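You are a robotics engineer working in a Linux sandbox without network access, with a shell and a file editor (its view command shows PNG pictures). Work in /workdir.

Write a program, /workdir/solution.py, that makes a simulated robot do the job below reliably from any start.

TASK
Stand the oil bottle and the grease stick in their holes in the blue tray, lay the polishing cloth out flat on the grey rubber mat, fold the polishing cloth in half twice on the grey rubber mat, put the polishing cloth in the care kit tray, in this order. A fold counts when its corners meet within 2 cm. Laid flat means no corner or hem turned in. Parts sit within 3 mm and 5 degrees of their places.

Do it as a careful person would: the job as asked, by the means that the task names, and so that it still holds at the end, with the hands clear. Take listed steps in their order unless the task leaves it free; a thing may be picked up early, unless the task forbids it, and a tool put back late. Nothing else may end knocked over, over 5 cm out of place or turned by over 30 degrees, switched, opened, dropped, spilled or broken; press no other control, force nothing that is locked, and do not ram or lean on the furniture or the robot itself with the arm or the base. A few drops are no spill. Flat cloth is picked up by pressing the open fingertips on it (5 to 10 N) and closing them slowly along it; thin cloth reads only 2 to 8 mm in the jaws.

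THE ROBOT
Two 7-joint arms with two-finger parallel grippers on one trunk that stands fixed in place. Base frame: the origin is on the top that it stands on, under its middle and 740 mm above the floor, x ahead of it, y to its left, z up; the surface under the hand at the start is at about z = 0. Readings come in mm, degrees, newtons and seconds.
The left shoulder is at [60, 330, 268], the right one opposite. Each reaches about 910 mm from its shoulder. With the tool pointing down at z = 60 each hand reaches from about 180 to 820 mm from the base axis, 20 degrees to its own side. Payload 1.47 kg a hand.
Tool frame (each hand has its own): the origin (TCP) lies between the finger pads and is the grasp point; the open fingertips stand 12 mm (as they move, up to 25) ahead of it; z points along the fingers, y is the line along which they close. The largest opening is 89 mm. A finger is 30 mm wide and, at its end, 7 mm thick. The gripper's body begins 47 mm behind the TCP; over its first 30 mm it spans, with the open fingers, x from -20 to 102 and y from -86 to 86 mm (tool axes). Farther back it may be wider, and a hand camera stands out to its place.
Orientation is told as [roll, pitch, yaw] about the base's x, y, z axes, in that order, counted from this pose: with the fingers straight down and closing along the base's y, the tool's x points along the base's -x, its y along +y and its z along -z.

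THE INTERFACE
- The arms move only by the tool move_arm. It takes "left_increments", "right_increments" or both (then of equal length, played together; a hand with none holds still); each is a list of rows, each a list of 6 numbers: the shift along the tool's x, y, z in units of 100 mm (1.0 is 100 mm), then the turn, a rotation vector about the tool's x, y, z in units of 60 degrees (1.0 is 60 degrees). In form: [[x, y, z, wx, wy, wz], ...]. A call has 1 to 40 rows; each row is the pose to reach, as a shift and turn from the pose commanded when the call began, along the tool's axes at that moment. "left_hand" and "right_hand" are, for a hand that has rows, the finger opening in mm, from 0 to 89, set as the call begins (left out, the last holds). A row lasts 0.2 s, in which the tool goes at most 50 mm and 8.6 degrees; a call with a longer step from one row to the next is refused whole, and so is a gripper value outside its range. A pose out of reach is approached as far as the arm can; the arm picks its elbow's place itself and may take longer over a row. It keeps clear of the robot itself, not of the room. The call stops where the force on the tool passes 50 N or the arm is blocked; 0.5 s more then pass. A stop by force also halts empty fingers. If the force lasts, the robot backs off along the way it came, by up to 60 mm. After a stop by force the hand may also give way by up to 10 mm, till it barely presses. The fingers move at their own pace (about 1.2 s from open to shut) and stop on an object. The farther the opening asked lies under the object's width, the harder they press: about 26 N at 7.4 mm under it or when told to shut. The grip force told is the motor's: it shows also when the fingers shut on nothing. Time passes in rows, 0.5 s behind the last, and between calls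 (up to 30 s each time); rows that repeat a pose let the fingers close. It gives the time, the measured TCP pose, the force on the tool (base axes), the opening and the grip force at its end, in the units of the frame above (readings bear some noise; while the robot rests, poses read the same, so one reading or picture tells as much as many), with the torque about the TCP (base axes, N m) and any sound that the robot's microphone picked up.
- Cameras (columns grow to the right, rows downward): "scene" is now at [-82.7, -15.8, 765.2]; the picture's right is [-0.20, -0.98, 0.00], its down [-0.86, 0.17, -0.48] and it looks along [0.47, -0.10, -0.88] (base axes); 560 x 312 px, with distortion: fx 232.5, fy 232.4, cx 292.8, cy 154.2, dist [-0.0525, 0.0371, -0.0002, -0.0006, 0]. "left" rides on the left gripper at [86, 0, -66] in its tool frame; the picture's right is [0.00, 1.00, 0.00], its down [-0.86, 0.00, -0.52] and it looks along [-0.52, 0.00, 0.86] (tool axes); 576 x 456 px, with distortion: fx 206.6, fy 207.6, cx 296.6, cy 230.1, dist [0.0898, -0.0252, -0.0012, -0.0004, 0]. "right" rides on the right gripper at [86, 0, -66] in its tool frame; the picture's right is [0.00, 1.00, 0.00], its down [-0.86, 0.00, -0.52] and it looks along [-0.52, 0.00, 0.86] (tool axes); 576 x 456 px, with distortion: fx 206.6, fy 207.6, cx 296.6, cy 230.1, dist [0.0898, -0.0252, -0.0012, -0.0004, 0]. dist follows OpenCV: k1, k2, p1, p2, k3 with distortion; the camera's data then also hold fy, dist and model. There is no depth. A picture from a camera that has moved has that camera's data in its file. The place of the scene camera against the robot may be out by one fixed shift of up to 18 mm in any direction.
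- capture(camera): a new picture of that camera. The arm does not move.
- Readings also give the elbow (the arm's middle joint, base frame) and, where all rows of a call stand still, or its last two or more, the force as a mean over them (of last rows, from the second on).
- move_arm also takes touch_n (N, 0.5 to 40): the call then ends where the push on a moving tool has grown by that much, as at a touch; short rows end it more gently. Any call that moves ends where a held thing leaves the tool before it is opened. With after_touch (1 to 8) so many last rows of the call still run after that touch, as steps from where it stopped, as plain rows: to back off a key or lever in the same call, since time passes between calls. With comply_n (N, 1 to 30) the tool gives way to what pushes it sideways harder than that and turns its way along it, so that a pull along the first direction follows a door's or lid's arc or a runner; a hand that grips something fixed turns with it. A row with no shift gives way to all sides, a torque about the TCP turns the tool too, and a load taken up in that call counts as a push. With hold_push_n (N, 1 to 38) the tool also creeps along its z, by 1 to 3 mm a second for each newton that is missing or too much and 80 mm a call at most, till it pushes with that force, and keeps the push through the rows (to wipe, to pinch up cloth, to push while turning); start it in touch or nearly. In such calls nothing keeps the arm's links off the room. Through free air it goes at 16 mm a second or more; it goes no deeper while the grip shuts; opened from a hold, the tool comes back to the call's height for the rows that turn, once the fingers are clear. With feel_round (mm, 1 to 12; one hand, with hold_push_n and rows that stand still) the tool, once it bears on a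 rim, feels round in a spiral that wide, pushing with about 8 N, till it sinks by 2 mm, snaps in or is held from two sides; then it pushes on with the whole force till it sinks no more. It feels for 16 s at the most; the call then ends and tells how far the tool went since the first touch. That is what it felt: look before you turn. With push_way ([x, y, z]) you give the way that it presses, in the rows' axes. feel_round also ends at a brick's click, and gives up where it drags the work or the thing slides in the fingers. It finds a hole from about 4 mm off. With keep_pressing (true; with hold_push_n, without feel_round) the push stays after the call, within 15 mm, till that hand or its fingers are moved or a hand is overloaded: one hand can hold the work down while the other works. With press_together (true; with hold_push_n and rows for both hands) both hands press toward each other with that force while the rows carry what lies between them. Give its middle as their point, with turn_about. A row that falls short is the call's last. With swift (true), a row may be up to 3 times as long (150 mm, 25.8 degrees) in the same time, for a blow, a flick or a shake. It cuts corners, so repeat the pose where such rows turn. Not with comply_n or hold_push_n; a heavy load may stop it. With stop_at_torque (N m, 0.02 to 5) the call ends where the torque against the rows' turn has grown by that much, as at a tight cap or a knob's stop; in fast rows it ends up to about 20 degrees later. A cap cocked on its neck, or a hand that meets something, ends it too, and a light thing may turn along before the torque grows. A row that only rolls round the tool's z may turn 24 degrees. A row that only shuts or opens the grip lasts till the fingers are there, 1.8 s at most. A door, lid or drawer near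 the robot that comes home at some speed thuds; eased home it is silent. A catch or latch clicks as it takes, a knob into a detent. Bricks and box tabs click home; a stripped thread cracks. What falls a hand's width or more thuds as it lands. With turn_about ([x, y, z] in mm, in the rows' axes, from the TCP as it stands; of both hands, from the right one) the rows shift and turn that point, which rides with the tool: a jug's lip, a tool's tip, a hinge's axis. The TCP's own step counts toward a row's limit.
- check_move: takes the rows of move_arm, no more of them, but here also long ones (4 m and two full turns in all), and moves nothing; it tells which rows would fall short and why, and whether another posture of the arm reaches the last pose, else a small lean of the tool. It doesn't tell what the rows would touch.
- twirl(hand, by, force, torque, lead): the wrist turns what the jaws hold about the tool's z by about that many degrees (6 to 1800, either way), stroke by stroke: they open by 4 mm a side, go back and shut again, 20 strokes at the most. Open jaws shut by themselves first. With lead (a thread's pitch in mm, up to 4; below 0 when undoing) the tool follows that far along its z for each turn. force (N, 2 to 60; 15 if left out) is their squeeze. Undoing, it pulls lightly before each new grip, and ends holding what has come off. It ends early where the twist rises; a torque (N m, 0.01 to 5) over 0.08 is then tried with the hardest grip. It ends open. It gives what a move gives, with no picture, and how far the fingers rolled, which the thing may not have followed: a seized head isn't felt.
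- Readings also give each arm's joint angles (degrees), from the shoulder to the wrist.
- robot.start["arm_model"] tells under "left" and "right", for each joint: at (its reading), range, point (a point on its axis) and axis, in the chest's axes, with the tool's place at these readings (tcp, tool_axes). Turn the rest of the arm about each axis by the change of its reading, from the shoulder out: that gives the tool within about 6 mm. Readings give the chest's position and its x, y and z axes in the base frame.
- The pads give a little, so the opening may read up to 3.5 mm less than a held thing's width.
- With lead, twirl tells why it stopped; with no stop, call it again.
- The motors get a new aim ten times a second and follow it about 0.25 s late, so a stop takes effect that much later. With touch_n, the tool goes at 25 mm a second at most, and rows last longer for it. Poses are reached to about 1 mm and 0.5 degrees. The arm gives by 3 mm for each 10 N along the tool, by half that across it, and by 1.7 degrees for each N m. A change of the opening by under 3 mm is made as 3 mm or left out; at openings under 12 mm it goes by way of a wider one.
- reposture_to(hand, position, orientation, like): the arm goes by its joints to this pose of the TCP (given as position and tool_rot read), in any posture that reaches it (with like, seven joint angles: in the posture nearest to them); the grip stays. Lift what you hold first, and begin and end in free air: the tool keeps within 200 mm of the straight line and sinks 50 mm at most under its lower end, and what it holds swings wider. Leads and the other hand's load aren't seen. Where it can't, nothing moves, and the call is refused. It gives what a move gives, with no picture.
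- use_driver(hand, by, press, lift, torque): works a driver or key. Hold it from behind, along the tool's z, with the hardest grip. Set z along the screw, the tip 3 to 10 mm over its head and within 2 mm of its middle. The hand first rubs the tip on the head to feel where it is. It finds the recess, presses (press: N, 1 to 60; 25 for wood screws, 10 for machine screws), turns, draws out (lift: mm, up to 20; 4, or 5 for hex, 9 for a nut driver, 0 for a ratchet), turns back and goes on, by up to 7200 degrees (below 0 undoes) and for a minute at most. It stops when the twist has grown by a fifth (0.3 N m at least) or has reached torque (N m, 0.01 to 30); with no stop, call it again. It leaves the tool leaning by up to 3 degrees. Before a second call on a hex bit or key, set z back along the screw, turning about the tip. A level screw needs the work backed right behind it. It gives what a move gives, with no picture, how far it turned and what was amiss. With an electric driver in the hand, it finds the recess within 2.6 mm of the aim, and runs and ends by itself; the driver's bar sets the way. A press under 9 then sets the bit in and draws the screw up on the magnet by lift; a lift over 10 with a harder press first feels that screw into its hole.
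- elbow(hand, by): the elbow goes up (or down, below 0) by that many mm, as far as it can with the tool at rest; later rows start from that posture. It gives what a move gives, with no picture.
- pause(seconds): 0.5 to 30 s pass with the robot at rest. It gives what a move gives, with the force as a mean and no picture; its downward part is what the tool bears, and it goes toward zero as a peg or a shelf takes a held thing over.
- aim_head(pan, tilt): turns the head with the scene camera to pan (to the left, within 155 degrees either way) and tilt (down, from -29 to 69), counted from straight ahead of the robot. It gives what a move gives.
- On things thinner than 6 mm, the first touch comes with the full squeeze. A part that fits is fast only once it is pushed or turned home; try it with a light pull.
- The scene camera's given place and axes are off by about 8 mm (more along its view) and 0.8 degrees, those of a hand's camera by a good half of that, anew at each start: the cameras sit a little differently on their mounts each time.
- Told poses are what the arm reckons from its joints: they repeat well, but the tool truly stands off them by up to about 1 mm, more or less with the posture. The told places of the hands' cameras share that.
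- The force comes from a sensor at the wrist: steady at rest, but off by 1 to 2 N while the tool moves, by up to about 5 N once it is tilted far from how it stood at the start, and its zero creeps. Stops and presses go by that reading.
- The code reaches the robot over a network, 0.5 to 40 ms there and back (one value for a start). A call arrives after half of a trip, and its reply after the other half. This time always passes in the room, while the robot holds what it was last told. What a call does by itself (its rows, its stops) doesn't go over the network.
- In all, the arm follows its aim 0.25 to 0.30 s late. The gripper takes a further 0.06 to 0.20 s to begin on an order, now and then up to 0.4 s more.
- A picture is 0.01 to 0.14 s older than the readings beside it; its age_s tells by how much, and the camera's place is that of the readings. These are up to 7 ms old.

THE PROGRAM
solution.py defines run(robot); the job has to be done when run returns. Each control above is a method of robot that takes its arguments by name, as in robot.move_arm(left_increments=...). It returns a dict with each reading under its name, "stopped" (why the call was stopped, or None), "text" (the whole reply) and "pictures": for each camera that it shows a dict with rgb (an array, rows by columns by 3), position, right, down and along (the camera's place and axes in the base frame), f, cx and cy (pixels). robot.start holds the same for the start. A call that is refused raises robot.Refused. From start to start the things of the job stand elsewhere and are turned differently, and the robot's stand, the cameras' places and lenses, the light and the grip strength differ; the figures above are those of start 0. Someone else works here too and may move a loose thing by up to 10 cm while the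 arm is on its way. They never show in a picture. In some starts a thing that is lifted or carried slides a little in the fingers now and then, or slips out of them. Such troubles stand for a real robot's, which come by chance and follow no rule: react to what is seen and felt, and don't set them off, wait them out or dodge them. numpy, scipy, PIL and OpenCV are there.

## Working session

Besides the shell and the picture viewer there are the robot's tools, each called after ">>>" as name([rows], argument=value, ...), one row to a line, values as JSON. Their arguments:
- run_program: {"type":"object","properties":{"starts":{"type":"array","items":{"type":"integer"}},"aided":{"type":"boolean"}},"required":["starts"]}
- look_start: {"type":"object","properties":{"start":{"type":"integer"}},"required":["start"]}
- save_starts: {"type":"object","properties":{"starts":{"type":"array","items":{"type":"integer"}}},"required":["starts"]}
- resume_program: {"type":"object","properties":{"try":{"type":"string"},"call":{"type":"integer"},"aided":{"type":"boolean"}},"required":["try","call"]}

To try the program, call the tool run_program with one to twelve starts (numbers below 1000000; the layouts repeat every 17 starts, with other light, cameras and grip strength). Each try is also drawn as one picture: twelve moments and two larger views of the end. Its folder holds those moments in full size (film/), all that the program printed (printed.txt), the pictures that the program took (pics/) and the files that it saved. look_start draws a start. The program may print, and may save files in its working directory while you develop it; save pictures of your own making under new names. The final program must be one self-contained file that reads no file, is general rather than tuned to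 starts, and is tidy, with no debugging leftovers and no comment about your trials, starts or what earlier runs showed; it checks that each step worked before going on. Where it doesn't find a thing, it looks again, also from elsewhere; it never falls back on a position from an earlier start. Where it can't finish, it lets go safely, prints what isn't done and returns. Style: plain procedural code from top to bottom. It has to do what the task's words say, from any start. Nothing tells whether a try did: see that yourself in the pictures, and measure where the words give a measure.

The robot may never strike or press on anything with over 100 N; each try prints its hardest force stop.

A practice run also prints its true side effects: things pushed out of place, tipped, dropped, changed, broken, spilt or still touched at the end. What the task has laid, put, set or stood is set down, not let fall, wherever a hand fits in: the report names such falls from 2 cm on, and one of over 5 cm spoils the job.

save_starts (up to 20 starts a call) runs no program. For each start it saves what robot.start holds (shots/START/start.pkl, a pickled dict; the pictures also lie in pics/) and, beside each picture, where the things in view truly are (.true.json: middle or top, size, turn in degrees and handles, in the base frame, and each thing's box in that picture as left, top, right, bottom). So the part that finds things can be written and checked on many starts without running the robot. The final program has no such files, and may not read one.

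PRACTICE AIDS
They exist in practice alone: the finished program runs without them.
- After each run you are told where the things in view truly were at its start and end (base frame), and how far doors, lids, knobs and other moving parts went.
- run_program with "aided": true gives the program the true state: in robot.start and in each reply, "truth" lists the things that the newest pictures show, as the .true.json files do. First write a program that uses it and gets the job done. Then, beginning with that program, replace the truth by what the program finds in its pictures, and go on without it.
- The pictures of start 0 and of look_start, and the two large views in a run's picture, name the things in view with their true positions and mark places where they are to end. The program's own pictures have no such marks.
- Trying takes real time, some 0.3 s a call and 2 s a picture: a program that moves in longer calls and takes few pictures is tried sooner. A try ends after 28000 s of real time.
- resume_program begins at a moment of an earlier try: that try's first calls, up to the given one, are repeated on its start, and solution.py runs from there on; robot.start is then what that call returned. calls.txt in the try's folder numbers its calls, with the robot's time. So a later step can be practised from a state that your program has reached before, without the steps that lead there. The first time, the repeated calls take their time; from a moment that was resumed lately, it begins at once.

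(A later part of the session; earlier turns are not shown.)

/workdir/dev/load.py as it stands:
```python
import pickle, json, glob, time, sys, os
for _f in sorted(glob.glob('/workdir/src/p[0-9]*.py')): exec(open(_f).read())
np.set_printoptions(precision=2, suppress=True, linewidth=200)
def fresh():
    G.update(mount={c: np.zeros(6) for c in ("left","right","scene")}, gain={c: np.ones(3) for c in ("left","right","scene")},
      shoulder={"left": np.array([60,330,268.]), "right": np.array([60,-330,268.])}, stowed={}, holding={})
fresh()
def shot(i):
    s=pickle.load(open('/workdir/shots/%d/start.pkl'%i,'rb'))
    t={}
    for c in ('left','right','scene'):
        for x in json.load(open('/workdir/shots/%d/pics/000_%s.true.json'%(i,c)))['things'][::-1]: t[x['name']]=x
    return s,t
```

```bash
cd /workdir; cat src/p1_sight.py | sed -n 1,470p
```

```text
# ---------------------------------------------------------------- pictures

def camera_frame(picture, mount):
    axes = picture["told_axes"]
    return picture["told_place"] + axes @ mount[:3], axes @ turn(mount[3:])


def prepared(shot, camera):
    """A picture with its camera's mount and colour cast corrected."""
    picture = dict(shot, camera=camera, told_place=np.array(shot["position"], float),
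                   told_axes=np.c_[shot["right"], shot["down"], shot["along"]])
    picture["place"], picture["axes"] = camera_frame(picture, G["mount"][camera])
    picture["rgb"] = shot["rgb"].astype(np.float32) * G["gain"][camera].astype(np.float32)
    k1, k2, _, _, k3 = shot["dist"]
    r2 = np.arange(1, 6, 0.05)
    picture["widest"] = r2[np.argmax(np.r_[1 + 3 * k1 * r2 + 5 * k2 * r2 ** 2 + 7 * k3 * r2 ** 3, 0][1:] < 0.2)]
    return picture


def capture(camera):
    return prepared(G["robot"].capture(camera=camera)["pictures"][camera], camera)


def project(picture, points):
    x, y, z = np.moveaxis((points - picture["place"]) @ picture["axes"], -1, 0)
    x, y = x / np.maximum(z, 1e-3), y / np.maximum(z, 1e-3)
    k1, k2, p1, p2, k3 = picture["dist"]
    seen = x * x + y * y < picture["widest"]
    r2 = np.minimum(x * x + y * y, picture["widest"])
    radial = 1 + r2 * (k1 + r2 * (k2 + r2 * k3))
    column = picture["f"] * (x * radial + 2 * p1 * x * y + p2 * (r2 + 2 * x * x)) + picture["cx"]
    row = picture["fy"] * (y * radial + p1 * (r2 + 2 * y * y) + 2 * p2 * x * y) + picture["cy"]
    return np.where(seen, [row, column], -1e4)


def ramp(value, low, high):
    return np.clip((value - low) / (high - low), 0, 1)


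def layer(picture, name):
    """How much each pixel has of a colour, 0 to 1, or its plain brightness."""
    if name not in picture:
        r, g, b = np.moveaxis(cv2.GaussianBlur(picture["rgb"], (0, 0), 0.6), -1, 0)
        total = r + g + b + 30
        plain = ramp((np.maximum(np.maximum(r, g), b) - np.minimum(np.minimum(r, g), b)) / total, 0.11, 0.07)
        picture.update(
            seen=np.ones_like(r), light=(r + g + b) / 3, redness=r,
            green=ramp((g - r) / total, 0.07, 0.12) * ramp((b - g) / total, 0.06, 0.03),
            grey=plain * ramp(g, 65, 85) * ramp(g, 215, 185),
            white=plain * ramp(g, 80, 120),
            black=ramp(g - r, 22, 12) * ramp(b - r, 25, 15) * ramp(np.maximum(r, g), 115, 85),
            red=ramp((r - g) / total, 0.12, 0.34),
            yellow=ramp((g - b) / total, 0.06, 0.19) * ramp((r - g) / total, 0.24, 0.17) * ramp(r - g, -12, 2),
            blue=ramp((b - r) / total, 0.25, 0.33) * ramp((g - r) / total, 0.10, 0.15) * ramp(b - g, 5, 20),
            sky=ramp((b - g) / total, 0.02, 0.06) * ramp(b, 55, 90)
            * ramp((b - r) / total, 0.06, 0.10) * ramp((b - r) / total, 0.33, 0.26))
    return picture[name]


def colour(picture, name, points):
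    return map_coordinates(layer(picture, name), project(picture, points), order=1)


def grid(middle, half, cell):
    steps = np.arange(-half, half + cell / 2, cell)
    return np.stack(np.meshgrid(middle[0] + steps, middle[1] + steps, indexing="ij"), -1)


def look_down(hand, target, height, turned=None):
    """Take a picture with the hand's camera from above a place."""
    if turned is None:
        now = yaw_and_lean(hand, *pose_of(hand))[0]
        turned = np.clip(wrist_turn(hand, target, now), 30, 330)
        turned = min(turned + np.arange(-180, 181, 30), key=lambda t: abs(t - turned) / 30 + 99 * (not 30 <= t <= 330)
                     + view_cost(hand, target, height, azimuth(hand, target) + SIDE[hand] * t))
    yaw = azimuth(hand, target) + SIDE[hand] * turned
    travel({hand: tip_pose(hand, view_tip(target, height, yaw), yaw)}, grip=89, exact=False)
    return capture(hand)


def view_tip(target, height, yaw):
    return at(target[:2] + (70 - 0.4 * height) * way(yaw), height)


def view_cost(hand, target, height, yaw):
    tip = view_tip(target, height, yaw)
    crowding = sum(max(260 - length(tip[:2] - 50 * way(yaw) - pose_of(h)[0][:2]), 0) for h in G["holding"])
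    return strain(hand, tip) / 3 + yaw_cost(hand, [tip], [yaw]) + crowding / 5


def survey():
    travel({})
    G["survey"] = capture("scene")
    return G["survey"]


def search_pictures(hands, first=None):
    """Pictures for a search: where the thing was last, from the head, then from all over the table."""
    if first is not None:
        yield look_down(min(hands, key=lambda hand: strain(hand, at(first, 280))), first, 280)
    yield survey()
    for angle, hand in itertools.product((-10, -45, 30), hands):
        yield look_down(hand, G["shoulder"][hand][:2] + 400 * way(SIDE[hand] * angle), 300)
    yield look_down("left", G["shoulder"]["left"][:2] + 620 * way(-5), 280)


def best_rectangle(picture, middle, half, z, size, bands, cell, angles):
    """The rectangle that best shows each colour in its band, which is counted outward from the edge."""
    ground = grid(middle, half, cell)
    maps = [colour(picture, name, at(ground, z)).astype(np.float32) for name, _, _ in bands]
    stamp = grid((0, 0), cell * np.ceil((length(size) / 2 + 30) / cell), cell)
    best = (-1, None, None)
    for angle in angles:
        outside = (np.abs(local(stamp, (0, 0), angle)) - np.divide(size, 2)).max(-1)
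        score = 0
        for image, (_, inner, outer) in zip(maps, bands):
            band = ramp(outside, inner - cell / 2, inner + cell / 2) * ramp(outside, outer + cell / 2, outer - cell / 2)
            score += cv2.filter2D(image, -1, np.float32(band / band.sum()), borderType=cv2.BORDER_CONSTANT)
        if score.max() / len(bands) > best[0]:
            best = (score.max() / len(bands), ground.reshape(-1, 2)[score.argmax()], float(angle))
    return best


# ---------------------------------------------------------------- the mat, and the cameras' mounts

def rough_mat(picture, middle, half):
    bands = [("grey", -400, -6), ("grey", -22, -6), ("green", 4, 16)]
    return best_rectangle(picture, middle, half, MAT_Z, MAT_SIZE, bands, 5, range(0, 180, 2))


def mat_edges(picture, middle, angle):
    """Sight lines, in camera axes, to points on the mat's edges, and the side each belongs to."""
    across = np.arange(-18, 18.1, 0.25)
    points, sides = [], []
    for side in range(4):
        out, along = way(angle + 90 * side), way(angle + 90 * side + 90)
        for s in np.linspace(-0.46, 0.46, 40) * MAT_SIZE[1 - side % 2]:
            line = at(middle + s * along + np.outer(MAT_SIZE[side % 2] / 2 + across, out), MAT_Z)
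            pixels = project(picture, line).T
            pixel = np.clip(36 / max(length(pixels[-1] - pixels[0]), 1e-3) / 0.25, 2, 14)
            slope = gaussian_filter1d(colour(picture, "redness", line), 0.7 * pixel, order=1)
            k = int(np.argmin(slope))
            inside, outside = k - int(3 * pixel), k + int(3 * pixel)
            if inside < 0 or outside >= len(line) or colour(picture, "seen", line).min() < 1:
                continue
            if colour(picture, "grey", line[[inside]]) > 0.8 and colour(picture, "green", line[[outside]]) > 0.8:
                points.append(line[k])
                sides.append(side)
    return unit((np.reshape(points, (-1, 3)) - picture["place"]) @ picture["axes"]), np.array(sides, int)


def fit_mat(pictures, middle, angle):
    """Fit the mat's place and the cameras' mounts together to the edges in several pictures."""
    cameras = sorted({picture["camera"] for picture in pictures})

    def mount(x, camera):
        return x[3 + 6 * cameras.index(camera):][:6]

    def misses(x):
        out = [mount(x, camera) / np.repeat([25, 1.5] if camera == "scene" else [6, 0.7], 3) for camera in cameras]
        for picture, (rays, sides) in zip(pictures, edges):
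            place, axes = camera_frame(picture, mount(x, picture["camera"]))
            rays = rays @ axes.T
            distance = (MAT_Z - place[2]) / rays[:, 2]
            hit = place[:2] + distance[:, None] * rays[:, :2]
            off = ((hit - x[:2]) * way(x[2] + 90 * sides).T).sum(1) - np.take(MAT_SIZE, sides % 2) / 2
            out.append(off * -rays[:, 2] * picture["f"] / distance / 0.5)
        return np.concatenate(out)

    x = np.r_[middle, angle, np.concatenate([G["mount"][camera] for camera in cameras])]
    for _ in range(3):
        for picture in pictures:
            picture["place"], picture["axes"] = camera_frame(picture, mount(x, picture["camera"]))
        edges = [mat_edges(picture, x[:2], x[2]) for picture in pictures]
        x = least_squares(misses, x, loss="soft_l1").x
    if sum(len(sides) for _, sides in edges) < 50 * len(cameras) or np.median(np.abs(misses(x))) > 1:
        raise RuntimeError("the mat's edges were not seen well")
    G["mount"].update({camera: mount(x, camera) for camera in cameras})
    G["mat"] = (x[:2], x[2])


def balance(picture, middle):
    """Take the mat's grey as the camera's measure of colour."""
    spots = at(grid(middle, 150, 15).reshape(-1, 2), MAT_Z)
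    pixels = project(picture, spots[colour(picture, "grey", spots) > 0.8]).round().astype(int)
    if pixels.shape[1] > 20:
        G["gain"][picture["camera"]] *= np.array([130, 135, 140]) / np.median(picture["rgb"][tuple(pixels)], 0)


def find_mat():
    for first in search_pictures(HANDS):
        score, first_middle, angle = rough_mat(first, (400, 100), 650)
        if score > 0.62:
            break
    else:
        raise RuntimeError("the mat was not found")
    pictures, middle = [], first_middle
    for hand in ("right", "left"):
        pictures.append(look_down(hand, middle, 310, 130))
        _, middle, angle = rough_mat(pictures[-1], middle, 330)
        balance(pictures[-1], middle)
        corners = [middle + a * 150 * way(angle) + b * 130 * way(angle + 90) for a in (-1, 1) for b in (-1, 1)]
        corners.sort(key=lambda corner: abs(length(corner - G["shoulder"][hand][:2]) - 460))
        pictures += [look_down(hand, corners[0], 210, 40), look_down(hand, corners[1], 130, 220)]
    if first["camera"] == "scene":
        balance(first, first_middle)
        G["mount"]["scene"][:3] += first["told_axes"].T @ at(middle - first_middle, 0)
        pictures.append(first)
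    fit_mat(pictures, middle, angle)


# ---------------------------------------------------------------- the tray

def fit_hole(picture, near, radius, reach):
    """The best round rim of this radius near a place, dark inside: its contrast and its middle."""
    spokes = way(np.arange(0, 360, 7.5)).T
    for half, cell in ((reach, 1.5), (1.5, 0.25)):
        middles = grid(near, half, cell).reshape(-1, 1, 2)
        inner, outer = (colour(picture, "light", at(middles + r * spokes, STRIP_Z)) for r in (radius - 1.2, radius + 2))
        contrast = np.sqrt(np.clip((outer - inner) / (outer + 5), 0, 0.6)).mean(1)
        contrast *= colour(picture, "black", at(middles + (radius + 3) * spokes, STRIP_Z)).mean(1) > 0.6
        near = middles[contrast.argmax(), 0]
    return contrast.max(), near


def fit_tray(picture, near):
    """The tray's middle and the direction from its hole strip to its bay, or None."""
    bands = [("blue", -5, 0), ("green", 4, 14)]
    _, middle, angle = best_rectangle(picture, near, 330, TRAY_Z, TRAY_SIZE, bands, 4, range(0, 180, 3))
    score, middle, angle = best_rectangle(picture, middle, 210, TRAY_Z, TRAY_SIZE, bands, 1.5, angle + np.arange(-3, 3.1))
    strip = grid((0, 0), 20, 5).reshape(-1, 2) * (1, 5)
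    ends = [at(middle - (STRIP_OFFSET + strip[:, :1]) * way(a) + strip[:, 1:] * way(a + 90), STRIP_Z)
            for a in (angle + 90, angle - 90)]
    dark = [colour(picture, "black", end).mean() for end in ends]
    return (middle, angle + (90, -90)[np.argmax(dark)]) if score > 0.5 and max(dark) > 0.25 else None


def tell_holes(picture, middle, angle):
    """Which end of the strip has which part's hole, told by their sizes, or None."""
    def contrasts(ends):
        return [fit_hole(picture, middle - STRIP_OFFSET * way(angle) + end * HOLE_OFFSET * way(angle + 90),
                         part["hole"], 9)[0] for end, part in zip(ends, PARTS.values())]
    ends = max(((1, -1), (-1, 1)), key=lambda ends: sum(contrasts(ends)))
    return dict(zip(PARTS, ends)) if min(contrasts(ends)) > 0.3 else None


def find_tray():
    bands = [("blue", -400, -5), ("green", 8, 25)]
    for picture in search_pictures(["left"], G["tray"] and G["tray"][0]):
        score, near, _ = best_rectangle(picture, G["shoulder"]["left"][:2] + (250, 0), 620, TRAY_Z / 2, TRAY_SIZE,
                                        bands, 6, range(0, 180, 6))
        if score > 0.45:
            if picture["camera"] == "scene" or length(picture["place"][:2] - near) > 200:
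                picture = look_down("left", near, 280)
            tray = fit_tray(picture, near)
            G["hole end"] = G["hole end"] or tray and tell_holes(picture, *tray)
            if tray and G["hole end"]:
                G["tray"], G["tray picture"] = tray, picture
                G["stowed"] = {name: hole_of(name) for name in G["stowed"]}
                return
    raise RuntimeError("the tray was not found")


def hole_of(name):
    middle, angle = G["tray"]
    return middle - STRIP_OFFSET * way(angle) + G["hole end"][name] * HOLE_OFFSET * way(angle + 90)


# ---------------------------------------------------------------- finding the bottle and the stick

def ground_height(points):
    height = np.where(beyond_mat(points) < 0, MAT_Z, 0.0)
    if G["tray"]:
        on_strip = local(points, *G["tray"])[..., 0] < -STRIP_OFFSET + 30
        height = np.where(beyond_tray(points) < 0, np.where(on_strip, STRIP_Z, TRAY_FLOOR), height)
    return height


def part_match(picture, part, foot, axis, lowest=0):
    """Draw the part over the picture: how well its colours agree, and how much table shows round it."""
    across = unit(np.cross(axis, (0.1, 0.2, 1.0)))
    spokes = way(np.arange(0, 360, 15)).T @ [across, np.cross(axis, across)]
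    level = (picture["place"] - foot) @ axis
    rings = sorted((ring for ring in part["outline"] if ring[2] > lowest), key=lambda ring: -abs(ring[0] + ring[2] - 2 * level))
    hulls = project(picture, np.array([np.r_[foot + max(z0, lowest) * axis + r0 * spokes, foot + z1 * axis + r1 * spokes]
                                       for z0, r0, z1, r1, _ in rings])).transpose(1, 2, 0)
    low, high = np.floor(hulls.min((0, 1))).astype(int), np.ceil(hulls.max((0, 1))).astype(int)
    margin = 3 + (high - low).min() // 4
    if (low < -margin).any() or (high >= np.add(picture["rgb"].shape[:2], margin)).any() or (high - low).max() > 330:
        return 0, 0
    low, high = np.maximum(low - margin, 0), np.minimum(high + margin, picture["rgb"].shape[:2])
    box = np.s_[low[0]:high[0], low[1]:high[1]]
    drawing = np.zeros((*(3 * (high - low)), 3), np.uint8)
    for hull, ring in zip(hulls, rings):
        corners = np.int32(((hull - low)[:, ::-1] * 3 + 1) * 16)
        cv2.fillConvexPoly(drawing, cv2.convexHull(corners), [255 * (c == ring[4]) for c in part["colours"]], shift=4)
    drawing = cv2.GaussianBlur(cv2.resize(drawing, tuple((high - low)[::-1]), interpolation=cv2.INTER_AREA) / 255, (0, 0), 0.7)
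    whole = drawing.sum(-1)
    around = (1 - whole) / (1 - whole).sum()
    agreement = []
    for k, name in enumerate(part["colours"]):
        drawn, shown = drawing[..., k], layer(picture, name)[box]
        if name in ("white", "black"):
            # These two count outside the drawing only where the ground has little of them.
            shown = shown * np.maximum(np.minimum(2 * whole, 1), 1 - 4 * (shown * around).sum())
        slack = 0.02 * whole.sum() + 4
        agreement.append((2 * (drawn * shown).sum() + slack) / ((drawn ** 2).sum() + (shown ** 2).sum() + slack))
    table = np.maximum(layer(picture, "green")[box], layer(picture, "grey")[box])
    return np.prod(agreement) ** (1 / len(agreement)), (table * around).sum()


def part_pose(part, x):
    """A foot and an axis: of a part standing at x, y, or lying there toward a third number's bearing."""
    if len(x) == 2:
        return at(x, ground_height(x)), UP
    axis = at(way(x[2]), 0)
    return at(x[:2], ground_height(x[:2]) + part["width"] / 2) - part["key height"] * axis, axis


def climb(quality, x):
    """The best quality near a first guess, and where it is."""
    simplex = np.vstack([x, x + np.diag([3, 3, 8][:len(x)])])
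    result = minimize(lambda x: -quality(x), x, method="Nelder-Mead",
                      options=dict(initial_simplex=simplex, xatol=0.1, fatol=0.01))
    return -result.fun, result.x


def fit_upright(picture, name, foot, lowest=0):
    """An upright part whose foot is at a known height: its quality of match and its place."""
    return climb(lambda x: part_match(picture, PARTS[name], at(x, foot[2]), UP, lowest)[0], foot[:2])


def sightings(picture, name, near=(400, 50), reach=700):
    """What may be the part, standing or lying, best first: each its quality of match, foot and axis."""
    part = PARTS[name]
    spots = grid(near, reach, 3)
    reachable = (spots[..., 0] > 30) & (np.minimum(*(length(spots - G["shoulder"][hand][:2]) for hand in HANDS)) < 820)
    found = []
    for lying in (False, True):
        height = part["width"] / 2 if lying else part["key height"]
        mask = reachable & (colour(picture, part["colours"][0], at(spots, ground_height(spots) + height)) > 0.5)
        _, _, stats, middles = cv2.connectedComponentsWithStats(np.uint8(mask))
        for middle in middles[(stats[:, 4] > 8) & (stats[:, 4] < 700)]:
            spot = spots[0, 0] + 3 * middle[::-1]
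            tries = [np.r_[spot, angle] for angle in range(0, 360, 20)] if lying else [spot]
            x = max(tries, key=lambda x: part_match(picture, part, *part_pose(part, x))[0])
            agreement, table = part_match(picture, part, *part_pose(part, x))
            if agreement > 0.3 and table > 0.3:
                quality, x = climb(lambda x: part_match(picture, part, *part_pose(part, x))[0] - 0.03 * lying, x)
                found.append((quality, *part_pose(part, x)))
    return sorted(found, key=lambda sighting: -sighting[0]) + [(0, None, None)]


def nearer_hand(place):
    return min(HANDS, key=lambda hand: strain(hand, at(place, 100)) + length(place[:2] - G["shoulder"][hand][:2]) / 10)


def find_part(name):
    """A part's foot and axis. What is not seen plainly gets a closer look."""
    looked_at = []
    for picture in search_pictures(("right", "left")):
        for quality, foot, axis in sightings(picture, name)[:3]:
            if 0.45 < quality < 0.88 and all(length(foot - place) > 60 for place in looked_at):
                looked_at.append(foot)
                hand = nearer_hand(foot)
                aside = foot[:2] + 100 * way(azimuth(hand, foot) - SIDE[hand] * 30)
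                quality, foot, axis = sightings(look_down(hand, aside, 190, 150), name, foot[:2], 130)[0]
            if quality >= 0.86:
                return foot, axis
    raise RuntimeError("the %s was not found" % name)


# ---------------------------------------------------------------- the cloth's outline

def cloth_outline(picture, near, half, z=MAT_Z + 1, cell=1.0):
    """The edge of the largest yellow patch, anticlockwise, with a point to each mm."""
    ground = grid(near, half, cell)
    yellow = cv2.GaussianBlur(colour(picture, "yellow", at(ground, z)), (0, 0), 0.8) > 0.5
    contours = cv2.findContours(np.uint8(yellow), cv2.RETR_EXTERNAL, cv2.CHAIN_APPROX_NONE)[0]
    contour = max(contours, key=cv2.contourArea, default=None)
    if contour is None or cv2.contourArea(contour) * cell ** 2 < 4000:
        return None
    points = ground[0, 0] + cell * contour[:, 0, ::-1]
    points = gaussian_filter1d(points[::1 if area(points) > 0 else -1], 1.5, axis=0, mode="wrap")
    run = np.r_[0, np.cumsum(length(np.roll(points, -1, 0) - points))]
    return np.stack([np.interp(np.arange(0, run[-1]), run, np.r_[x, x[0]]) for x in points.T], 1)


def area(outline):
    x, y = outline.T
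    return (x @ np.roll(y, -1) - y @ np.roll(x, -1)) / 2


def box_of(outline):
    """The corners, anticlockwise, of the smallest rectangle round an outline."""
    box = cv2.boxPoints(cv2.minAreaRect(np.float32(outline))).astype(float)
    return box[::1 if area(box) > 0 else -1]


def inward_of(outline, reach=12):
    along = unit(np.roll(outline, -reach, 0) - np.roll(outline, reach, 0))
    return along[:, ::-1] * (-1, 1)


def bends(outline):
    """How sharply the outline turns at each point; above zero at a tip."""
    before, after = outline - np.roll(outline, 30, 0), np.roll(outline, -30, 0) - outline
    return gaussian_filter1d(wrap(bearing(after.T) - bearing(before.T)), 2, mode="wrap")


def tips_of(picture, outline):
    """The outline's tips that are in plain view, in order. A tip's fault is how unlike a flat corner it looks."""
    outside = at(outline - 7 * inward_of(outline, 4), MAT_Z)
    free = sum(colour(picture, name, outside) for name in ("green", "grey"))
    bend = bends(outline)
    tips = []
    for k in np.flatnonzero((bend > 35) & (bend == maximum_filter1d(bend, 41, mode="wrap"))):
        runs = [(k + sign * np.arange(10, 60)) % len(outline) for sign in (1, -1)]
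        if min(free[run].mean() for run in runs) > 0.5:
            (a, along_a), (b, along_b) = lines = [line_through(outline[run]) for run in runs]
            meeting = a + np.linalg.lstsq(np.c_[along_a, -along_b], b - a, rcond=None)[0][0] * along_a
            blunt = length(meeting - outline[k])
            wavy = max(np.abs(local(outline[run], p, bearing(along))[:, 1]).max() for run, (p, along) in zip(runs, lines))
            tips.append({"index": k, "place": meeting if blunt < 15 else outline[k], "inward": unit(along_a + along_b),
                         "fault": blunt + 2 * wavy + 20 * abs(along_a @ along_b)})
    return tips


def line_through(points):
    along = np.linalg.svd(points - points.mean(0), full_matrices=False)[2][0]
    return points.mean(0), along * np.sign(along @ (points[-1] - points[0]))


def tip_near(picture, guess, inward, reach):
    """The cloth's tip nearest to a guess that points much the same way, or None."""
    outline = cloth_outline(picture, guess, reach + 110)
    tips = [] if outline is None else tips_of(picture, outline)
    places = [tip["place"] for tip in tips if length(tip["place"] - guess) < reach and tip["inward"] @ inward > 0.4]
    return min(places, key=lambda place: length(place - guess), default=None)


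def farthest(points, direction):
    """The point of a patch or an outline that lies farthest in a direction."""
    reach = points @ direction
    tip = points[reach > reach.max() - 3].mean(0)
    return tip + (reach.max() + 1 - tip @ direction) * direction


def look_at_cloth(hand, near, height=320):
    picture = look_down(hand, near, height)
    return picture, cloth_outline(picture, near, 420)


def find_cloth():
    """A picture from above the cloth's middle, and its outline there."""
    rough = (cloth_outline(picture, (380, 50), 650, 10, 3) for picture in search_pictures(HANDS))
    for near in itertools.chain([G["cloth"]], (None if o is None else box_of(o).mean(0) for o in rough)):
        for _ in range(0 if near is None else 3):
            picture, outline = look_at_cloth(nearer_hand(near), near)
            if outline is None:
                break
            G["cloth"] = box_of(outline).mean(0)
            if length(G["cloth"] - near) < 40:
                return picture, outline
            near = G["cloth"]
    raise RuntimeError("the cloth was not found")
```

```bash
cd /workdir; sed -n 14,36p src/p3_cloth.py; cat dev/trace.py dev/hooks.py dev/tv2.py; ls runs/048*; cat runs/048*/log.txt | cut -c1-220 | head -120
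```

```text
def tips_ahead(gap):
    return np.interp(gap, (0, 25, 40, 55, 70, 89), (24.6, 25.3, 24.4, 22.1, 18.8, 12.3))


def jaws_pose(hand, grip, depth, gap, z, stack=0):
    """Fingers astride a corner, with their tips at height z and the inner one a depth inside it, whatever the gap.

    The outer finger is held lower by the stack under the inner one, unless it still has the mat's edge to climb.
    """
    corner, inward, yaw = grip
    climbs = ground_height(corner + (depth - gap - 3) * inward) < ground_height(corner + depth * inward)
    tilt = leaning(inward, np.degrees(np.arctan2(-1 if climbs else stack, max(gap, 12) + 7)))
    pitched = (tilt @ tool(yaw) @ turn((0, pitch, 0)) for pitch in sorted(range(-32, 33, 4), key=abs))
    R = min(pitched, key=lambda R: overreach(hand, at(corner + depth / 2 * inward, MAT_Z + TIP), R))
    return at(corner + (depth - max(gap, 3) / 2) * inward, z) - tips_ahead(gap) * R[:, 2], R


def press_and_slide(grips, depth, gaps, push, above, stack=0):
    """Come down on the cloth, and work the outer finger through these gaps while the inner one keeps its place."""
    move({hand: [jaws_pose(hand, grip, depth, gaps[0], ground_height(grip[0] + depth * grip[1]) + above + rise, stack)
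                 for rise in (45, 16, 0)] for hand, grip in grips.items()}, step=25)
    stay(grips, 3 + int(above / 3), hold_push_n=push)
    for before, gap in itertools.pairwise(gaps):

open_trace = "find_mat find_tray held_offset find_part relay_part insert_part stow_part tip_near lower_corner smooth pinch pinch_edge drag_out trail_out plan_relay lay_flat shake_out stretch plan_fold fold folded_corners flatten stow_cloth iron".split()

# ================= dev hooks (not part of the final program) =================
import pickle, time, inspect, sys, traceback
np.set_printoptions(precision=1, suppress=True, linewidth=220, legacy="1.25")
_print, _log = print, open("log.txt", "w")
def print(*a, **k):
    _print(*a, file=_log, flush=True, **k)
    if a and str(a[0]).startswith(("END", "CRASH", "@")): _print(*[str(x)[-600:] for x in a])
D = {"n": 0, "T": time.time(), "truth": {}}
_SKIP = {"play", "move", "stay", "_w", "_move_arm", "_capture", "capture", "travel_together", "press_and_slide", "<module>", "run", "<lambda>", "<genexpr>", "<listcomp>"}
def _who(k=3):
    f, out = sys._getframe(1), []
    while f and len(out) < k:
        if f.f_code.co_name not in _SKIP and f.f_globals is globals(): out.append(f.f_code.co_name)
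        f = f.f_back
    return out
def _note(r):
    for t in r.get("truth") or []: D["truth"][t["name"] + ("" if "centre" in t or t["name"] != "care kit tray" else " bay")] = t
def _cloth():
    t = D["truth"].get("polishing cloth")
    return "" if not t else "C %s top %d open %.2f" % (str(np.array(t["own_corners"]).astype(int).tolist()).replace(" ", ""), t["top_z"], t["lies_open"])
def _parts():
    return " ".join("%s %s t%s" % (n[0], np.array(D["truth"][n]["centre"]).astype(int), D["truth"][n].get("tilt")) for n in ("rail oil bottle", "grease stick") if n in D["truth"])
def _fmt(v):
    if isinstance(v, dict): return "{" + ", ".join("%s: %s" % (k, _fmt(x)) for k, x in v.items()) + "}" if "rgb" not in v and "outline" not in v else "<>"
    if isinstance(v, (list, tuple)): return "(" + ", ".join(_fmt(x) for x in v[:10]) + ")"
    if isinstance(v, np.ndarray): return str(v) if v.size <= 8 else "<%s>" % (v.shape,)
    if isinstance(v, (float, np.floating)): return "%.2f" % v
    return str(v)
class _Robot:
    def __init__(s, r): s.r = r; s.start = r.start; s.Refused = r.Refused; _note(r.start)
    def __getattr__(s, k): return getattr(s.r, k)
    def move_arm(s, **kw):
        r = s.r.move_arm(**kw); _note(r)
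        line = "  %.1f %s" % (r["t"], "<".join(_who(2)))
        for h in HANDS:
            if h + "_increments" in kw:
                line += " | %s %s %s F%s g%.1f/%.0f" % (h[0], np.array(r[h + "_position"]), np.array(r[h + "_tool_rot"]).round().astype(int), np.array(r[h + "_contact_force"]).round().astype(int), r[h + "_finger_gap"], r[h + "_grasp_force"])
        who = _who(9)
        print(line, (r["stopped"] or "")[:90], _parts() if any("part" in w for w in who) else _cloth() if "travel" not in who else "")
        if "short" in r["text"] or "could not" in r["text"]: print("     TEXT", [l for l in r["text"].split("\n") if "short" in l or "could not" in l], r["left_joint angles"], r["right_joint angles"])
        return r
    def capture(s, camera):
        r = s.r.capture(camera=camera); _note(r); D["n"] += 1
        name = "v%03d_%s_%s" % (D["n"], camera[0], "-".join(w for w in _who(4) if w not in ("look_down", "search_pictures"))[:30])
        keep = {k: v for k, v in G.items() if k not in ("robot", "reading")}
        pickle.dump(dict(pic=r["pictures"][camera], cam=camera, truth=r.get("truth"), all=dict(D["truth"]), G=keep, reading={k: v for k, v in G["reading"].items() if k not in ("pictures", "arm_model")}), open(name + ".pkl", "wb"))
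        print("  PIC", name)
        return r
def _trace(*names):
    for name in names:
        if name not in globals(): continue
        def make(f, name):
            def _w(*a, **k):
                T = time.process_time()
                try: out = f(*a, **k)
                except RuntimeError as e:
                    print("!!", name, "raised", e); raise
                print(">>", name, _fmt(a), "->", _fmt(out), "(cpu %.1f, real %.0f)" % (time.process_time() - T, time.time() - D["T"]))
                return out
            return _w
        globals()[name] = make(globals()[name], name)
_run = run
def run(robot):
    try: _run(_Robot(robot))
    except Exception: print("CRASH", traceback.format_exc())
    print("END", _cloth(), _parts(), "real %.0f" % (time.time() - D["T"]))
_trace(*open_trace)
# tv2.py cols half cell files... -> tmp/a.png top views about the true cloth centre (x up, y left)
exec(open('/workdir/dev/load.py').read())
def view(f,half,cell,mid=None,z=4):
    d=pickle.load(open(f,'rb')); G.update(d['G']); pic=prepared(d['pic'],d['cam'])
    t=[x for x in d['truth'] or [] if x['name']=='polishing cloth']
    t=t[0] if t else d['all'].get('polishing cloth')
    if mid is None: mid=t['centre'][:2] if t and half>150 else d['reading'][d['cam']+'_position'][:2] if t else G['cloth']
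    ground=grid(mid,half,cell); rc=project(pic,at(ground,z))
    im=np.stack([map_coordinates(pic['rgb'][...,k],rc,order=1) for k in (2,1,0)],-1).clip(0,255).astype(np.uint8).copy()
    for k,c in enumerate(t['own_corners'] if t else []):
        cv2.circle(im,tuple(np.int32(np.round((np.array(c[:2])-ground[0,0])/cell))[::-1].tolist()),4,[(0,0,255),(255,0,0),(255,0,255),(0,0,0)][k],1,cv2.LINE_AA)
    im=im[::-1,::-1].copy()
    lab=f.split('/')[-2].replace('_start',':')+' '+os.path.basename(f)[1:6]+' '+os.path.basename(f)[7:-4].replace('look_at_cloth-','')[:14]
    cv2.putText(im,lab,(3,12),0,0.4,(0,0,0),3);cv2.putText(im,lab,(3,12),0,0.4,(255,255,255),1)
    return im
def sheet(ims,cols):
    while len(ims)%cols: ims.append(np.zeros_like(ims[0]))
    cv2.imwrite('/workdir/tmp/a.png',np.vstack([np.hstack(ims[k:k+cols]) for k in range(0,len(ims),cols)]))
if __name__=='__main__' and len(sys.argv)>4:
    sheet([view(f,float(sys.argv[2]),float(sys.argv[3])) for f in sys.argv[4:]],int(sys.argv[1]))
calls.txt
film
film.png
log.txt
pics
printed.txt
solution.py
v001_r_look_at_cloth-find_cloth.pkl
v002_r_look_at_cloth-find_cloth.pkl
v003_l_look_at_cloth-find_cloth-folde.pkl
v004_l_pinch-fold.pkl
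v005_r_pinch-fold.pkl
v006_l_lower_corner-fold.pkl
v007_r_lower_corner-fold.pkl
v008_l_look_at_cloth-find_cloth-folde.pkl
v009_l_pinch-fold.pkl
v010_r_pinch-fold.pkl
v011_l_lower_corner-fold.pkl
v012_r_lower_corner-fold.pkl
v013_l_find_tray-stow_cloth.pkl
v014_r_look_at_cloth-find_cloth-folde.pkl
v015_l_pinch-stow_cloth.pkl
v016_l_look_at_cloth-find_cloth.pkl
@ resumed /workdir/runs/042_start0/v042_r_look_at_cloth-find_cloth-folde.pkl
  424.9 move_arm<travel | r [482.8  56.5 345.1] [  0   0 -85] F[0 0 0] g88.6/0  
  PIC v001_r_look_at_cloth-find_cloth
  429.0 move_arm<travel | r [ 489.3 -189.6   82.3] [  0   0 179] F[0 0 0] g40.3/0  
  430.4 move_arm<smooth | r [ 487.5 -190.2   37.1] [  0   0 179] F[0 0 0] g40.3/0  C [[718,0,4],[500,207,25],[248,5,4],[486,-227,7]] top 25 open 0.98
  432.2 move_arm<smooth | r [ 487.8 -189.6   28.8] [  0   0 179] F[-3 -1  8] g40.3/0  C [[718,0,4],[500,207,25],[248,5,4],[486,-228,4]] top 25 open 0.98
  433.1 move_arm<smooth | r [ 488.  -192.4   26.9] [  0   0 179] F[0 2 6] g51.8/1  C [[718,0,4],[500,207,25],[248,5,4],[486,-231,4]] top 25 open 0.98
  434.1 move_arm<smooth | r [ 487.8 -201.8   24.3] [  0   0 179] F[0 4 6] g65.2/3  C [[718,0,4],[500,207,25],[248,5,4],[486,-233,6]] top 25 open 0.99
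  435.1 move_arm<smooth | r [ 487.6 -207.    21.3] [  0   0 179] F[0 4 8] g76.0/4  C [[718,0,4],[500,207,25],[248,5,4],[486,-233,5]] top 25 open 0.99
  436.1 move_arm<smooth | r [ 485.6 -209.5   76.9] [  0   0 179] F[0 0 0] g74.5/0  C [[718,0,4],[500,207,25],[248,5,4],[486,-233,5]] top 25 open 0.99
>> smooth ({right: ([ 486.8 -226.7], [0. 1.], 178.98)}, 17) -> None (cpu 0.1, real 33)
  437.1 move_arm<travel | r [ 486.  -209.3  150.3] [  0   0 179] F[0 0 0] g74.5/0  
  440.8 move_arm<travel | r [679.2  -1.2  80.8] [  0   0 -92] F[1 0 1] g40.3/0  
  442.2 move_arm<smooth | r [679.4  -0.2  38.6] [  0   0 -92] F[0 0 0] g40.3/0  C [[718,0,4],[500,207,25],[248,5,4],[486,-233,5]] top 25 open 0.99
  444.5 move_arm<smooth | r [680.   -0.2  29.2] [  0   0 -92] F[-2 -1  8] g39.6/2  C [[719,0,4],[500,207,25],[248,5,4],[486,-233,5]] top 25 open 0.99
  445.5 move_arm<smooth | r [685.2  -0.4  27.3] [  0   0 -91] F[-2  0  7] g51.8/1  C [[722,-1,4],[500,207,25],[248,5,4],[486,-233,5]] top 25 open 0.99
  446.5 move_arm<smooth | r [690.6  -0.9  24.8] [  0   0 -92] F[-2  0  7] g65.2/3  C [[723,-1,4],[500,207,25],[248,5,4],[486,-233,5]] top 25 open 0.99
  447.5 move_arm<smooth | r [695.2  -1.2  21.7] [  0   0 -92] F[0 2 7] g75.2/2  C [[723,-2,4],[500,207,25],[248,5,4],[486,-233,5]] top 25 open 0.99
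  448.6 move_arm<smooth | r [694.9  -2.2  76.3] [  0   0 -92] F[0 0 0] g74.2/0  C [[723,-2,4],[500,207,25],[248,5,4],[486,-233,5]] top 25 open 0.99
>> smooth ({right: ([716.1  -1.9], [-1.  0.], 268.34)}, 17) -> None (cpu 0.1, real 66)
  450.3 move_arm<travel | r [693.3  -3.2 149.8] [  0   0 -92] F[0 0 0] g74.2/0  
  454.5 move_arm<travel | r [ 406.2 -489.   303.6] [   0    0 -147] F[1 0 0] g88.9/0  
  461.7 move_arm<travel | l [286.7   4.8  83.2] [ 0  0 88] F[ 0  0 -1] g39.6/0  
  463.1 move_arm<smooth | l [287.7   4.7  38.1] [ 0  0 88] F[1 0 0] g39.6/0  C [[723,-2,4],[500,207,25],[248,5,4],[486,-233,5]] top 25 open 0.99
  465.1 move_arm<smooth | l [288.3   5.   28.7] [ 0  0 88] F[-1  3  7] g40.0/2  C [[723,-2,4],[500,207,25],[248,5,4],[486,-233,5]] top 25 open 0.99
  466.1 move_arm<smooth | l [283.    4.8  26.6] [-1  0 88] F[2 2 6] g52.9/1  C [[723,-2,4],[500,207,25],[247,5,4],[486,-233,5]] top 25 open 0.99
  467.0 move_arm<smooth | l [276.4   4.9  24.3] [ 0  0 88] F[3 1 6] g64.8/3  C [[723,-2,4],[500,207,25],[246,5,5],[486,-233,5]] top 25 open 0.99
  468.0 move_arm<smooth | l [271.1   4.9  21.6] [ 0  0 88] F[3 2 9] g75.2/4  C [[723,-2,4],[500,207,25],[246,5,5],[486,-233,5]] top 25 open 0.99
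  469.0 move_arm<smooth | l [268.7   6.6  77.9] [ 1  0 88] F[1 0 0] g73.4/0  C [[723,-2,4],[500,207,25],[246,5,4],[486,-233,5]] top 25 open 0.99
>> smooth ({left: ([250.5   6. ], [ 1. -0.], 88.34)}, 17) -> None (cpu 0.1, real 109)
  470.0 move_arm<travel | l [268.5   6.5 150.6] [ 1  0 88] F[0 0 0] g73.4/0  
  473.6 move_arm<travel | l [498.5 173.3  81.3] [ 0  0 -1] F[0 0 0] g39.6/0  
  474.9 move_arm<smooth | l [497.3 172.7  37.3] [ 0  0 -1] F[ 0  0 -1] g39.6/0  C [[723,-2,4],[499,210,24],[246,5,4],[486,-233,5]] top 24 open 0.99
  476.7 move_arm<smooth | l [497.2 172.4  28.9] [ 0  0 -1] F[-3  1  8] g40.0/1  C [[723,-2,4],[497,214,9],[246,5,4],[486,-233,5]] top 17 open 0.99
  477.7 move_arm<smooth | l [498.4 177.1  26.9] [ 0  0 -1] F[-1 -2  4] g52.6/1  C [[723,-2,4],[499,222,8],[246,5,4],[486,-233,5]] top 17 open 1.00
  478.7 move_arm<smooth | l [498.6 182.8  24.3] [ 0  0 -1] F[-1 -4  6] g64.4/2  C [[724,-3,4],[492,233,4],[249,10,4],[485,-233,5]] top 16 open 0.99
  479.7 move_arm<smooth | l [498.2 191.5  22. ] [ 0  0 -1] F[ 0 -2  6] g74.9/3  C [[722,2,4],[493,238,4],[252,17,4],[481,-232,4]] top 14 open 0.98
  480.7 move_arm<smooth | l [497.  193.1  77.2] [ 1  0 -1] F[0 0 0] g73.4/0 stopped in row 2 (left hand): the held thing left the tool; the commanded pose is now the  C [[722,2,4],[494,234,13],[252,17,4],[481,-232,4]] to
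  481.5 move_arm<smooth | l [498.2 191.3  82.3] [ 0  0 -1] F[ 0  0 -1] g73.4/0  C [[722,2,4],[494,234,13],[252,17,4],[481,-232,4]] top 15 open 0.98
>> smooth ({left: ([498.3 210.1], [-0. -1.], -1.02)}, 17) -> None (cpu 0.1, real 146)
  482.5 move_arm<travel | l [498.1 191.7 150.3] [ 0  0 -1] F[0 0 0] g73.4/0  
  485.4 move_arm<travel | l [406.5 490.8 300.1] [ 0  0 85] F[0 0 0] g88.6/0  
  489.4 move_arm<travel | r [533.7  31.2 344.7] [   0    0 -147] F[0 0 0] g88.9/0  
  PIC v002_r_look_at_cloth-find_cloth
@ FLAT? (1.0033411932640723, array([340.5, 337.4, 330.5, 325.2]), array([ 6.8,  9. ,  5. , 12. ]), -6.261695187431599) C [[722,2,4],[494,234,13],[252,17,4],[481,-232,4]] top 15 open 0.98
  493.4 move_arm<travel | r [ 404.7 -490.9  300.6] [  0   0 154] F[0 0 0] g88.9/0  
  497.4 move_arm<travel | l [479.4 -51.7 344.6] [ 0  0 85] F[0 0 0] g88.6/0  
  PIC v003_l_look_at_cloth-find_cloth-folde
>> folded_corners ((330.00, 330.00)) -> [[ 251.3   19.4]
 [ 482.5 -232.5]
 [ 721.6    2.7]
 [ 495.5  245.9]] (cpu 0.2, real 170)
>> plan_fold ([[ 251.3   19.4]
 [ 482.5 -232.5]
 [ 721.6    2.7]
 [ 495.5  245.9]], 330.00, 45) -> ({left: ([251.3  19.4], [ 1. -0.], -92.46), right: ([ 482.5 -232.5], [0. 1.], 177.54)}, 1, [433.6  62.6], -45) (cpu 0.2, real 170)
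  503.5 move_arm<travel | l [266.8  19.5 112. ] [ -1   0 -92] F[1 0 0] g53.6/0 | r [ 484.5 -218.3  112.8] [  0   0 177] F[0 0 0] g54.0/0  
  PIC v004_l_pinch-fold
>> tip_near (<>, [251.3  19.4], [ 1. -0.], 25) -> [253.3  15.9] (cpu 0.0, real 181)
  PIC v005_r_pinch-fold
>> tip_near (<>, [ 482.5 -232.5], [0. 1.], 25) -> [ 478.5 -231.1] (cpu 0.0, real 182)
  505.2 move_arm<pinch | l [268.8  14.6  32. ] [ -1   0 -92] F[0 0 0] g53.6/0 | r [ 478.4 -216.5   32.2] [ -1   0 178] F[0 0 0] g54.0/0  C [[722,2,4],[494,234,13],[252,17,4],[481,-232,4]] top 15 open 0.98
  506.8 move_arm<pinch | l [270.   14.8  26.3] [ -1   0 -92] F[1 3 6] g54.4/2 | r [ 479.4 -215.9   25.8] [ -1   0 178] F[-3  0  8] g54.7/1  C [[722,2,4],[494,234,13],[252,17,4],[481,-232,4]] top 15 open 0.98
  507.8 move_arm<pinch | l [275.3  14.6  28.2] [  2   0 -92] F[1 3 7] g38.2/1 | r [ 480.  -210.3   28.2] [ -2   0 178] F[ 0 -2  6] g38.9/3  C [[722,2,4],[494,234,13],[258,17,4],[481,-228,4]] top 15 open 0.98
  509.5 move_arm<pinch | l [281.   13.9  28.8] [  2   0 -93] F[1 0 5] g24.8/0 | r [ 480.2 -201.6   29.2] [ -2   0 178] F[ 0 -1  7] g22.0/0  C [[722,2,4],[494,234,13],[271,17,4],[482,-211,4]] top 17 open 0.98
  511.1 move_arm<pinch | l [286.1  13.6  28.8] [  3   0 -93] F[-2  0  6] g13.3/1 | r [ 480.4 -197.8   29.1] [ -4   0 177] F[ 0 -1  8] g11.9/0  C [[722,2,4],[494,234,13],[282,16,4],[482,-202,5]] top 18 open 0.97
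  512.6 move_arm<pinch | l [291.2  14.   28.8] [  4   0 -92] F[-3 -1  6] g3.2/4 | r [ 480.4 -192.8   28.9] [ -4   0 178] F[ 1 -1  7] g2.9/6  C [[722,2,4],[494,234,13],[292,16,4],[484,-192,11]] top 24 open 0.95
>> pinch ({left: ([253.3  15.9], [ 1. -0.], -92.46), right: ([ 478.5 -231.1], [0. 1.], 177.54)}, 1) -> None (cpu 0.2, real 217)
  515.1 move_arm<carry_hem | l [375.8  88.6 343.1] [  0   0 -92] F[ 0  0 -1] g2.2/26 | r [ 560.2 -115.8  342. ] [  0   0 178] F[0 0 0] g2.5/6  C [[614,-82,19],[360,110,30],[375,90,319],[564,-116,324]] top 337 open 0.17
  518.8 move_arm<carry_hem | l [491.9 199.  345.5] [   0    0 -179] F[ 0  0 -1] g2.2/26 | r [297.7   4.8 345.8] [ 0  0 90] F[1 0 0] g2.5/5  C [[350,-70,27],[530,195,31],[495,199,321],[297,2,327]] top 340 open 0.19
  521.9 move_arm<carry_hem | l [668.2  21.7 140.9] [   0    0 -179] F[ 0  0 -1] g2.2/26 | r [ 475.2 -173.   143.5] [ 0  0 90] F[0 0 0] g2.5/6  C [[352,-71,4],[546,177,4],[671,21,116],[475,-175,125]] top 138 open 0.67
  PIC v006_l_lower_corner-fold
>> lower_corner (left, [550.3 179.3], [0. 1.]) -> [516.  171.3] (cpu 0.1, real 256)
  PIC v007_r_lower_corner-fold
>> lower_corner (right, [316.9 -54. ], [-1.  0.]) -> [318.9 -46.8] (cpu 0.1, real 258)
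  524.7 move_arm<carry_hem | l [530.3 145.5  55.3] [   0    0 -176] F[0 0 0] g2.2/26 | r [346.4 -59.1  53.2] [ 0  0 93] F[0 0 0] g2.5/6  C [[352,-71,4],[546,177,4],[533,146,31],[346,-61,35]] top 48 open 0.49
  526.7 move_arm<release | l [530.4 145.4  55.2] [   0    0 -176] F[0 0 0] g45.7/0 | r [346.5 -59.   53.1] [ 0  0 93] F[0 0 0] g44.6/0  C [[352,-71,4],[548,178,4],[531,176,14],[325,-61,19]] top 32 open 0.51
  527.5 move_arm<travel | l [530.2 146.2  79.4] [   0    0 -176] F[0 0 0] g45.7/0  
  528.2 move_arm<travel | r [346.4 -58.9  79.7] [ 0  0 93] F[0 0 0] g44.6/0  
  529.4 move_arm<travel | l [530.5 142.1  82.5] [   0    0 -176] F[0 0 0] g39.6/0 | r [350.3 -59.2  82.6] [ 0  0 93] F[0 0 0] g39.6/0  
  530.8 move_arm<smooth | l [531.1 142.2  36.7] [   0    0 -176] F[0 0 0] g39.6/0 | r [349.9 -58.8  37.5] [ 0  0 93] F[0 0 0] g39.6/0  C [[357,-71,4],[549,178,6],[529,175,4],[331,-63,4]] top 24 open 0.51
  532.6 move_arm<smooth | l [531.3 141.3  29.5] [   0    0 -176] F[-3  1  9] g40.0/1 | r [351.4 -58.2  29.8] [ 0  0 93] F[-1 -1  7] g40.3/1  C [[360,-69,4],[549,180,4],[529,177,4],[336,-62,4]] top 25 open 0.51
  533.6 move_arm<smooth | l [531.1 147.3  27.8] [   0    0 -177] F[ 1 -2  4] g52.6/1 | r [344.5 -58.9  27.7] [ 0  0 93] F[ 1 -1  6] g52.9/1  C [[359,-69,4],[549,180,4],[529,186,4],[328,-60,15]] top 28 open 0.51
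  535.1 move_arm<smooth | l [530.3 153.5  24.8] [   0    0 -176] F[ 0 -1  6] g64.1/2 | r [338.2 -59.2  25.3] [ 0  0 93] F[ 2 -1  6] g64.4/2  C [[359,-69,4],[548,179,10],[529,185,4],[329,-60,16]] top 28 open 0.51
  536.1 move_arm<smooth | l [529.5 158.9  22.2] [   0    0 -176] F[ 1 -1  6] g75.2/2 | r [333.8 -59.1  22.6] [ 0  0 93] F[2 0 7] g74.9/3  C [[359,-69,4],[548,179,9],[530,185,7],[329,-61,15]] top 28 open 0.51
  537.1 move_arm<smooth | l [527.2 161.1  78.3] [   0    0 -176] F[0 0 0] g74.2/0 | r [331.  -60.4  79.2] [ 1  0 93] F[0 0 0] g73.4/0  C [[359,-70,4],[548,179,9],[529,186,7],[327,-61,6]] top 24 open 0.51
>> smooth ({left: ([527.8 186.1], [ 0.1 -1. ], 183.50), right: ([306.1 -61.4], [1.  0.1], -266.80)}, 24) -> None (cpu 0.1, real 318)
>> fold (1, 45) -> None (cpu 1.0, real 318)
@ FOLD1 C [[359,-70,4],[548,179,9],[529,186,7],[327,-61,6]] top 24 open 0.51 d01 313 d12 20 d23 319 d30 33 d02 307 d13 326
  538.1 move_arm<travel | r [331.3 -60.2 149.3] [ 1  0 93] F[0 0 0] g73.4/0  
  541.0 move_arm<travel | r [ 403.9 -490.8  302.3] [ 0  0 35] F[0 0 0] g88.6/0  
  542.0 move_arm<travel | l [527.4 160.4 150. ] [   0    0 -176] F[ 0 -1  0] g74.2/0  
  544.0 move_arm<travel | l [537.6   9.3 344.7] [   0    0 -176] F[0 0 0] g88.9/0  
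  PIC v008_l_look_at_cloth-find_cloth-folde
>> folded_corners ((165.00, 330.00)) -> [[ 311.4  -57.8]
 [ 410.4 -172. ]
 [ 654.7   76. ]
 [ 530.5  189.4]] (cpu 0.2, real 329)
>> plan_fold ([[ 311.4  -57.8]
 [ 410.4 -172. ]
 [ 654.7   76. ]
 [ 530.5  189.4]], 165.00, 25) -> ({left: ([311.4 -57.8], [1.  0.3], -74.07), right: ([ 410.4 -172. ], [0.4 0.9], 155.93)}, 1, [412.2 -17. ], 15) (cpu 0.7, real 330)
  549.2 move_arm<travel | l [327.7 -52.5 111.8] [  0   0 -74] F[0 0 0] g56.9/0 | r [ 417.8 -156.5  112. ] [  0   0 156] F[0 0 0] g56.5/0  
  PIC v009_l_pinch-fold
>> tip_near (<>, [311.4 -57.8], [1.  0.3], 25) -> None (cpu 0.0, real 337)
  PIC v010_r_pinch-fold
>> tip_near (<>, [ 410.4 -172. ], [0.4 0.9], 25) -> [ 412.2 -164.3] (cpu 0.0, real 338)
  550.9 move_arm<pinch | l [326.7 -54.8  33.4] [  2   0 -74] F[0 0 0] g56.9/0 | r [ 419.5 -149.6   33.8] [ -3   0 156] F[0 1 1] g56.9/1  C [[359,-70,4],[548,179,9],[529,186,7],[327,-60,10]] top 24 open 0.51
  552.5 move_arm<pinch | l [327.9 -54.5  26.1] [  2   0 -74] F[ 0  2 10] g58.0/3 | r [ 419.5 -149.6   26. ] [ -2   0 156] F[-2  0  8] g57.6/2  C [[359,-70,4],[546,179,9],[525,183,4],[334,-61,25]] top 36 open 0.49
  553.5 move_arm<pinch | l [335.5 -52.5  29.3] [  3   0 -74] F[1 0 9] g38.9/2 | r [ 422.2 -143.6   28.6] [ -3   0 156] F[-1 -4  9] g38.5/3  C [[359,-70,4],[546,179,9],[524,183,4],[334,-61,24]] top 35 open 0.49
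  554.5 move_arm<pinch | l [340.6 -50.5  30. ] [  5   0 -74] F[ 1 -2  8] g25.2/1 | r [ 424.4 -138.5   29.7] [ -5   0 156] F[-2 -7 10] g26.6/4  C [[359,-70,4],[546,179,10],[525,182,4],[333,-62,17]] top 35 open 0.49
  555.4 move_arm<pinch | l [345.1 -49.1  30.1] [  7   0 -74] F[ 1 -2 11] g13.7/2 | r [ 425.4 -133.2   29.9] [ -7   0 156] F[-4 -8 11] g15.1/3  C [[359,-70,4],[546,179,10],[525,182,4],[344,-60,20]] top 37 open 0.48
  557.0 move_arm<pinch | l [349.  -46.6  30.3] [  8   0 -74] F[ 1 -2 10] g3.2/8 | r [ 429.9 -121.9   29.4] [ -9   0 156] F[0 0 3] g3.2/6  C [[359,-71,3],[546,179,10],[525,182,4],[351,-54,23]] top 38 open 0.47
>> pinch ({left: ([311.4 -57.8], [1.  0.3], -74.07), right: ([ 412.2 -164.3], [0.4 0.9], 155.93)}, 2) -> None (cpu 0.2, real 374)
  559.6 move_arm<carry_hem | l [426.9  35.9 339.3] [  0   0 -74] F[-2  3 -1] g3.2/8 | r [505.3 -39.1 345.2] [  0  -1 156] F[ 4 -3  0] g2.9/7  C [[430,6,314],[458,32,5],[422,55,18],[428,28,333]] top 352 open 0.06
  562.0 move_arm<carry_hem | l [344.3  20.5 347.2] [   0    0 -105] F[-4  2 -1] g3.2/8 | r [373.5 -83.7 345.2] [  0   0 125] F[ 5 -2  0] g2.9/6  C [[328,-4,321],[357,5,4],[365,59,28],[342,13,341]] top 356 open 0.08
  565.1 move_arm<carry_hem | l [586.1  87.8 141.1] [   0    0 -106] F[-1  2 -1] g3.2/7 | r [615.2 -17.7 144. ] [  0   0 124] F[ 2 -2  0] g2.9/6  C [[569,64,115],[368,-2,19],[389,62,9],[583,80,135]] top 151 open 0.36
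  PIC v011_l_lower_corner-fold
>> lower_corner (left, [390.9  62.6], [-0.9  0.5]) -> [387.2  59.4] (cpu 0.1, real 425)
  PIC v012_r_lower_corner-fold
```

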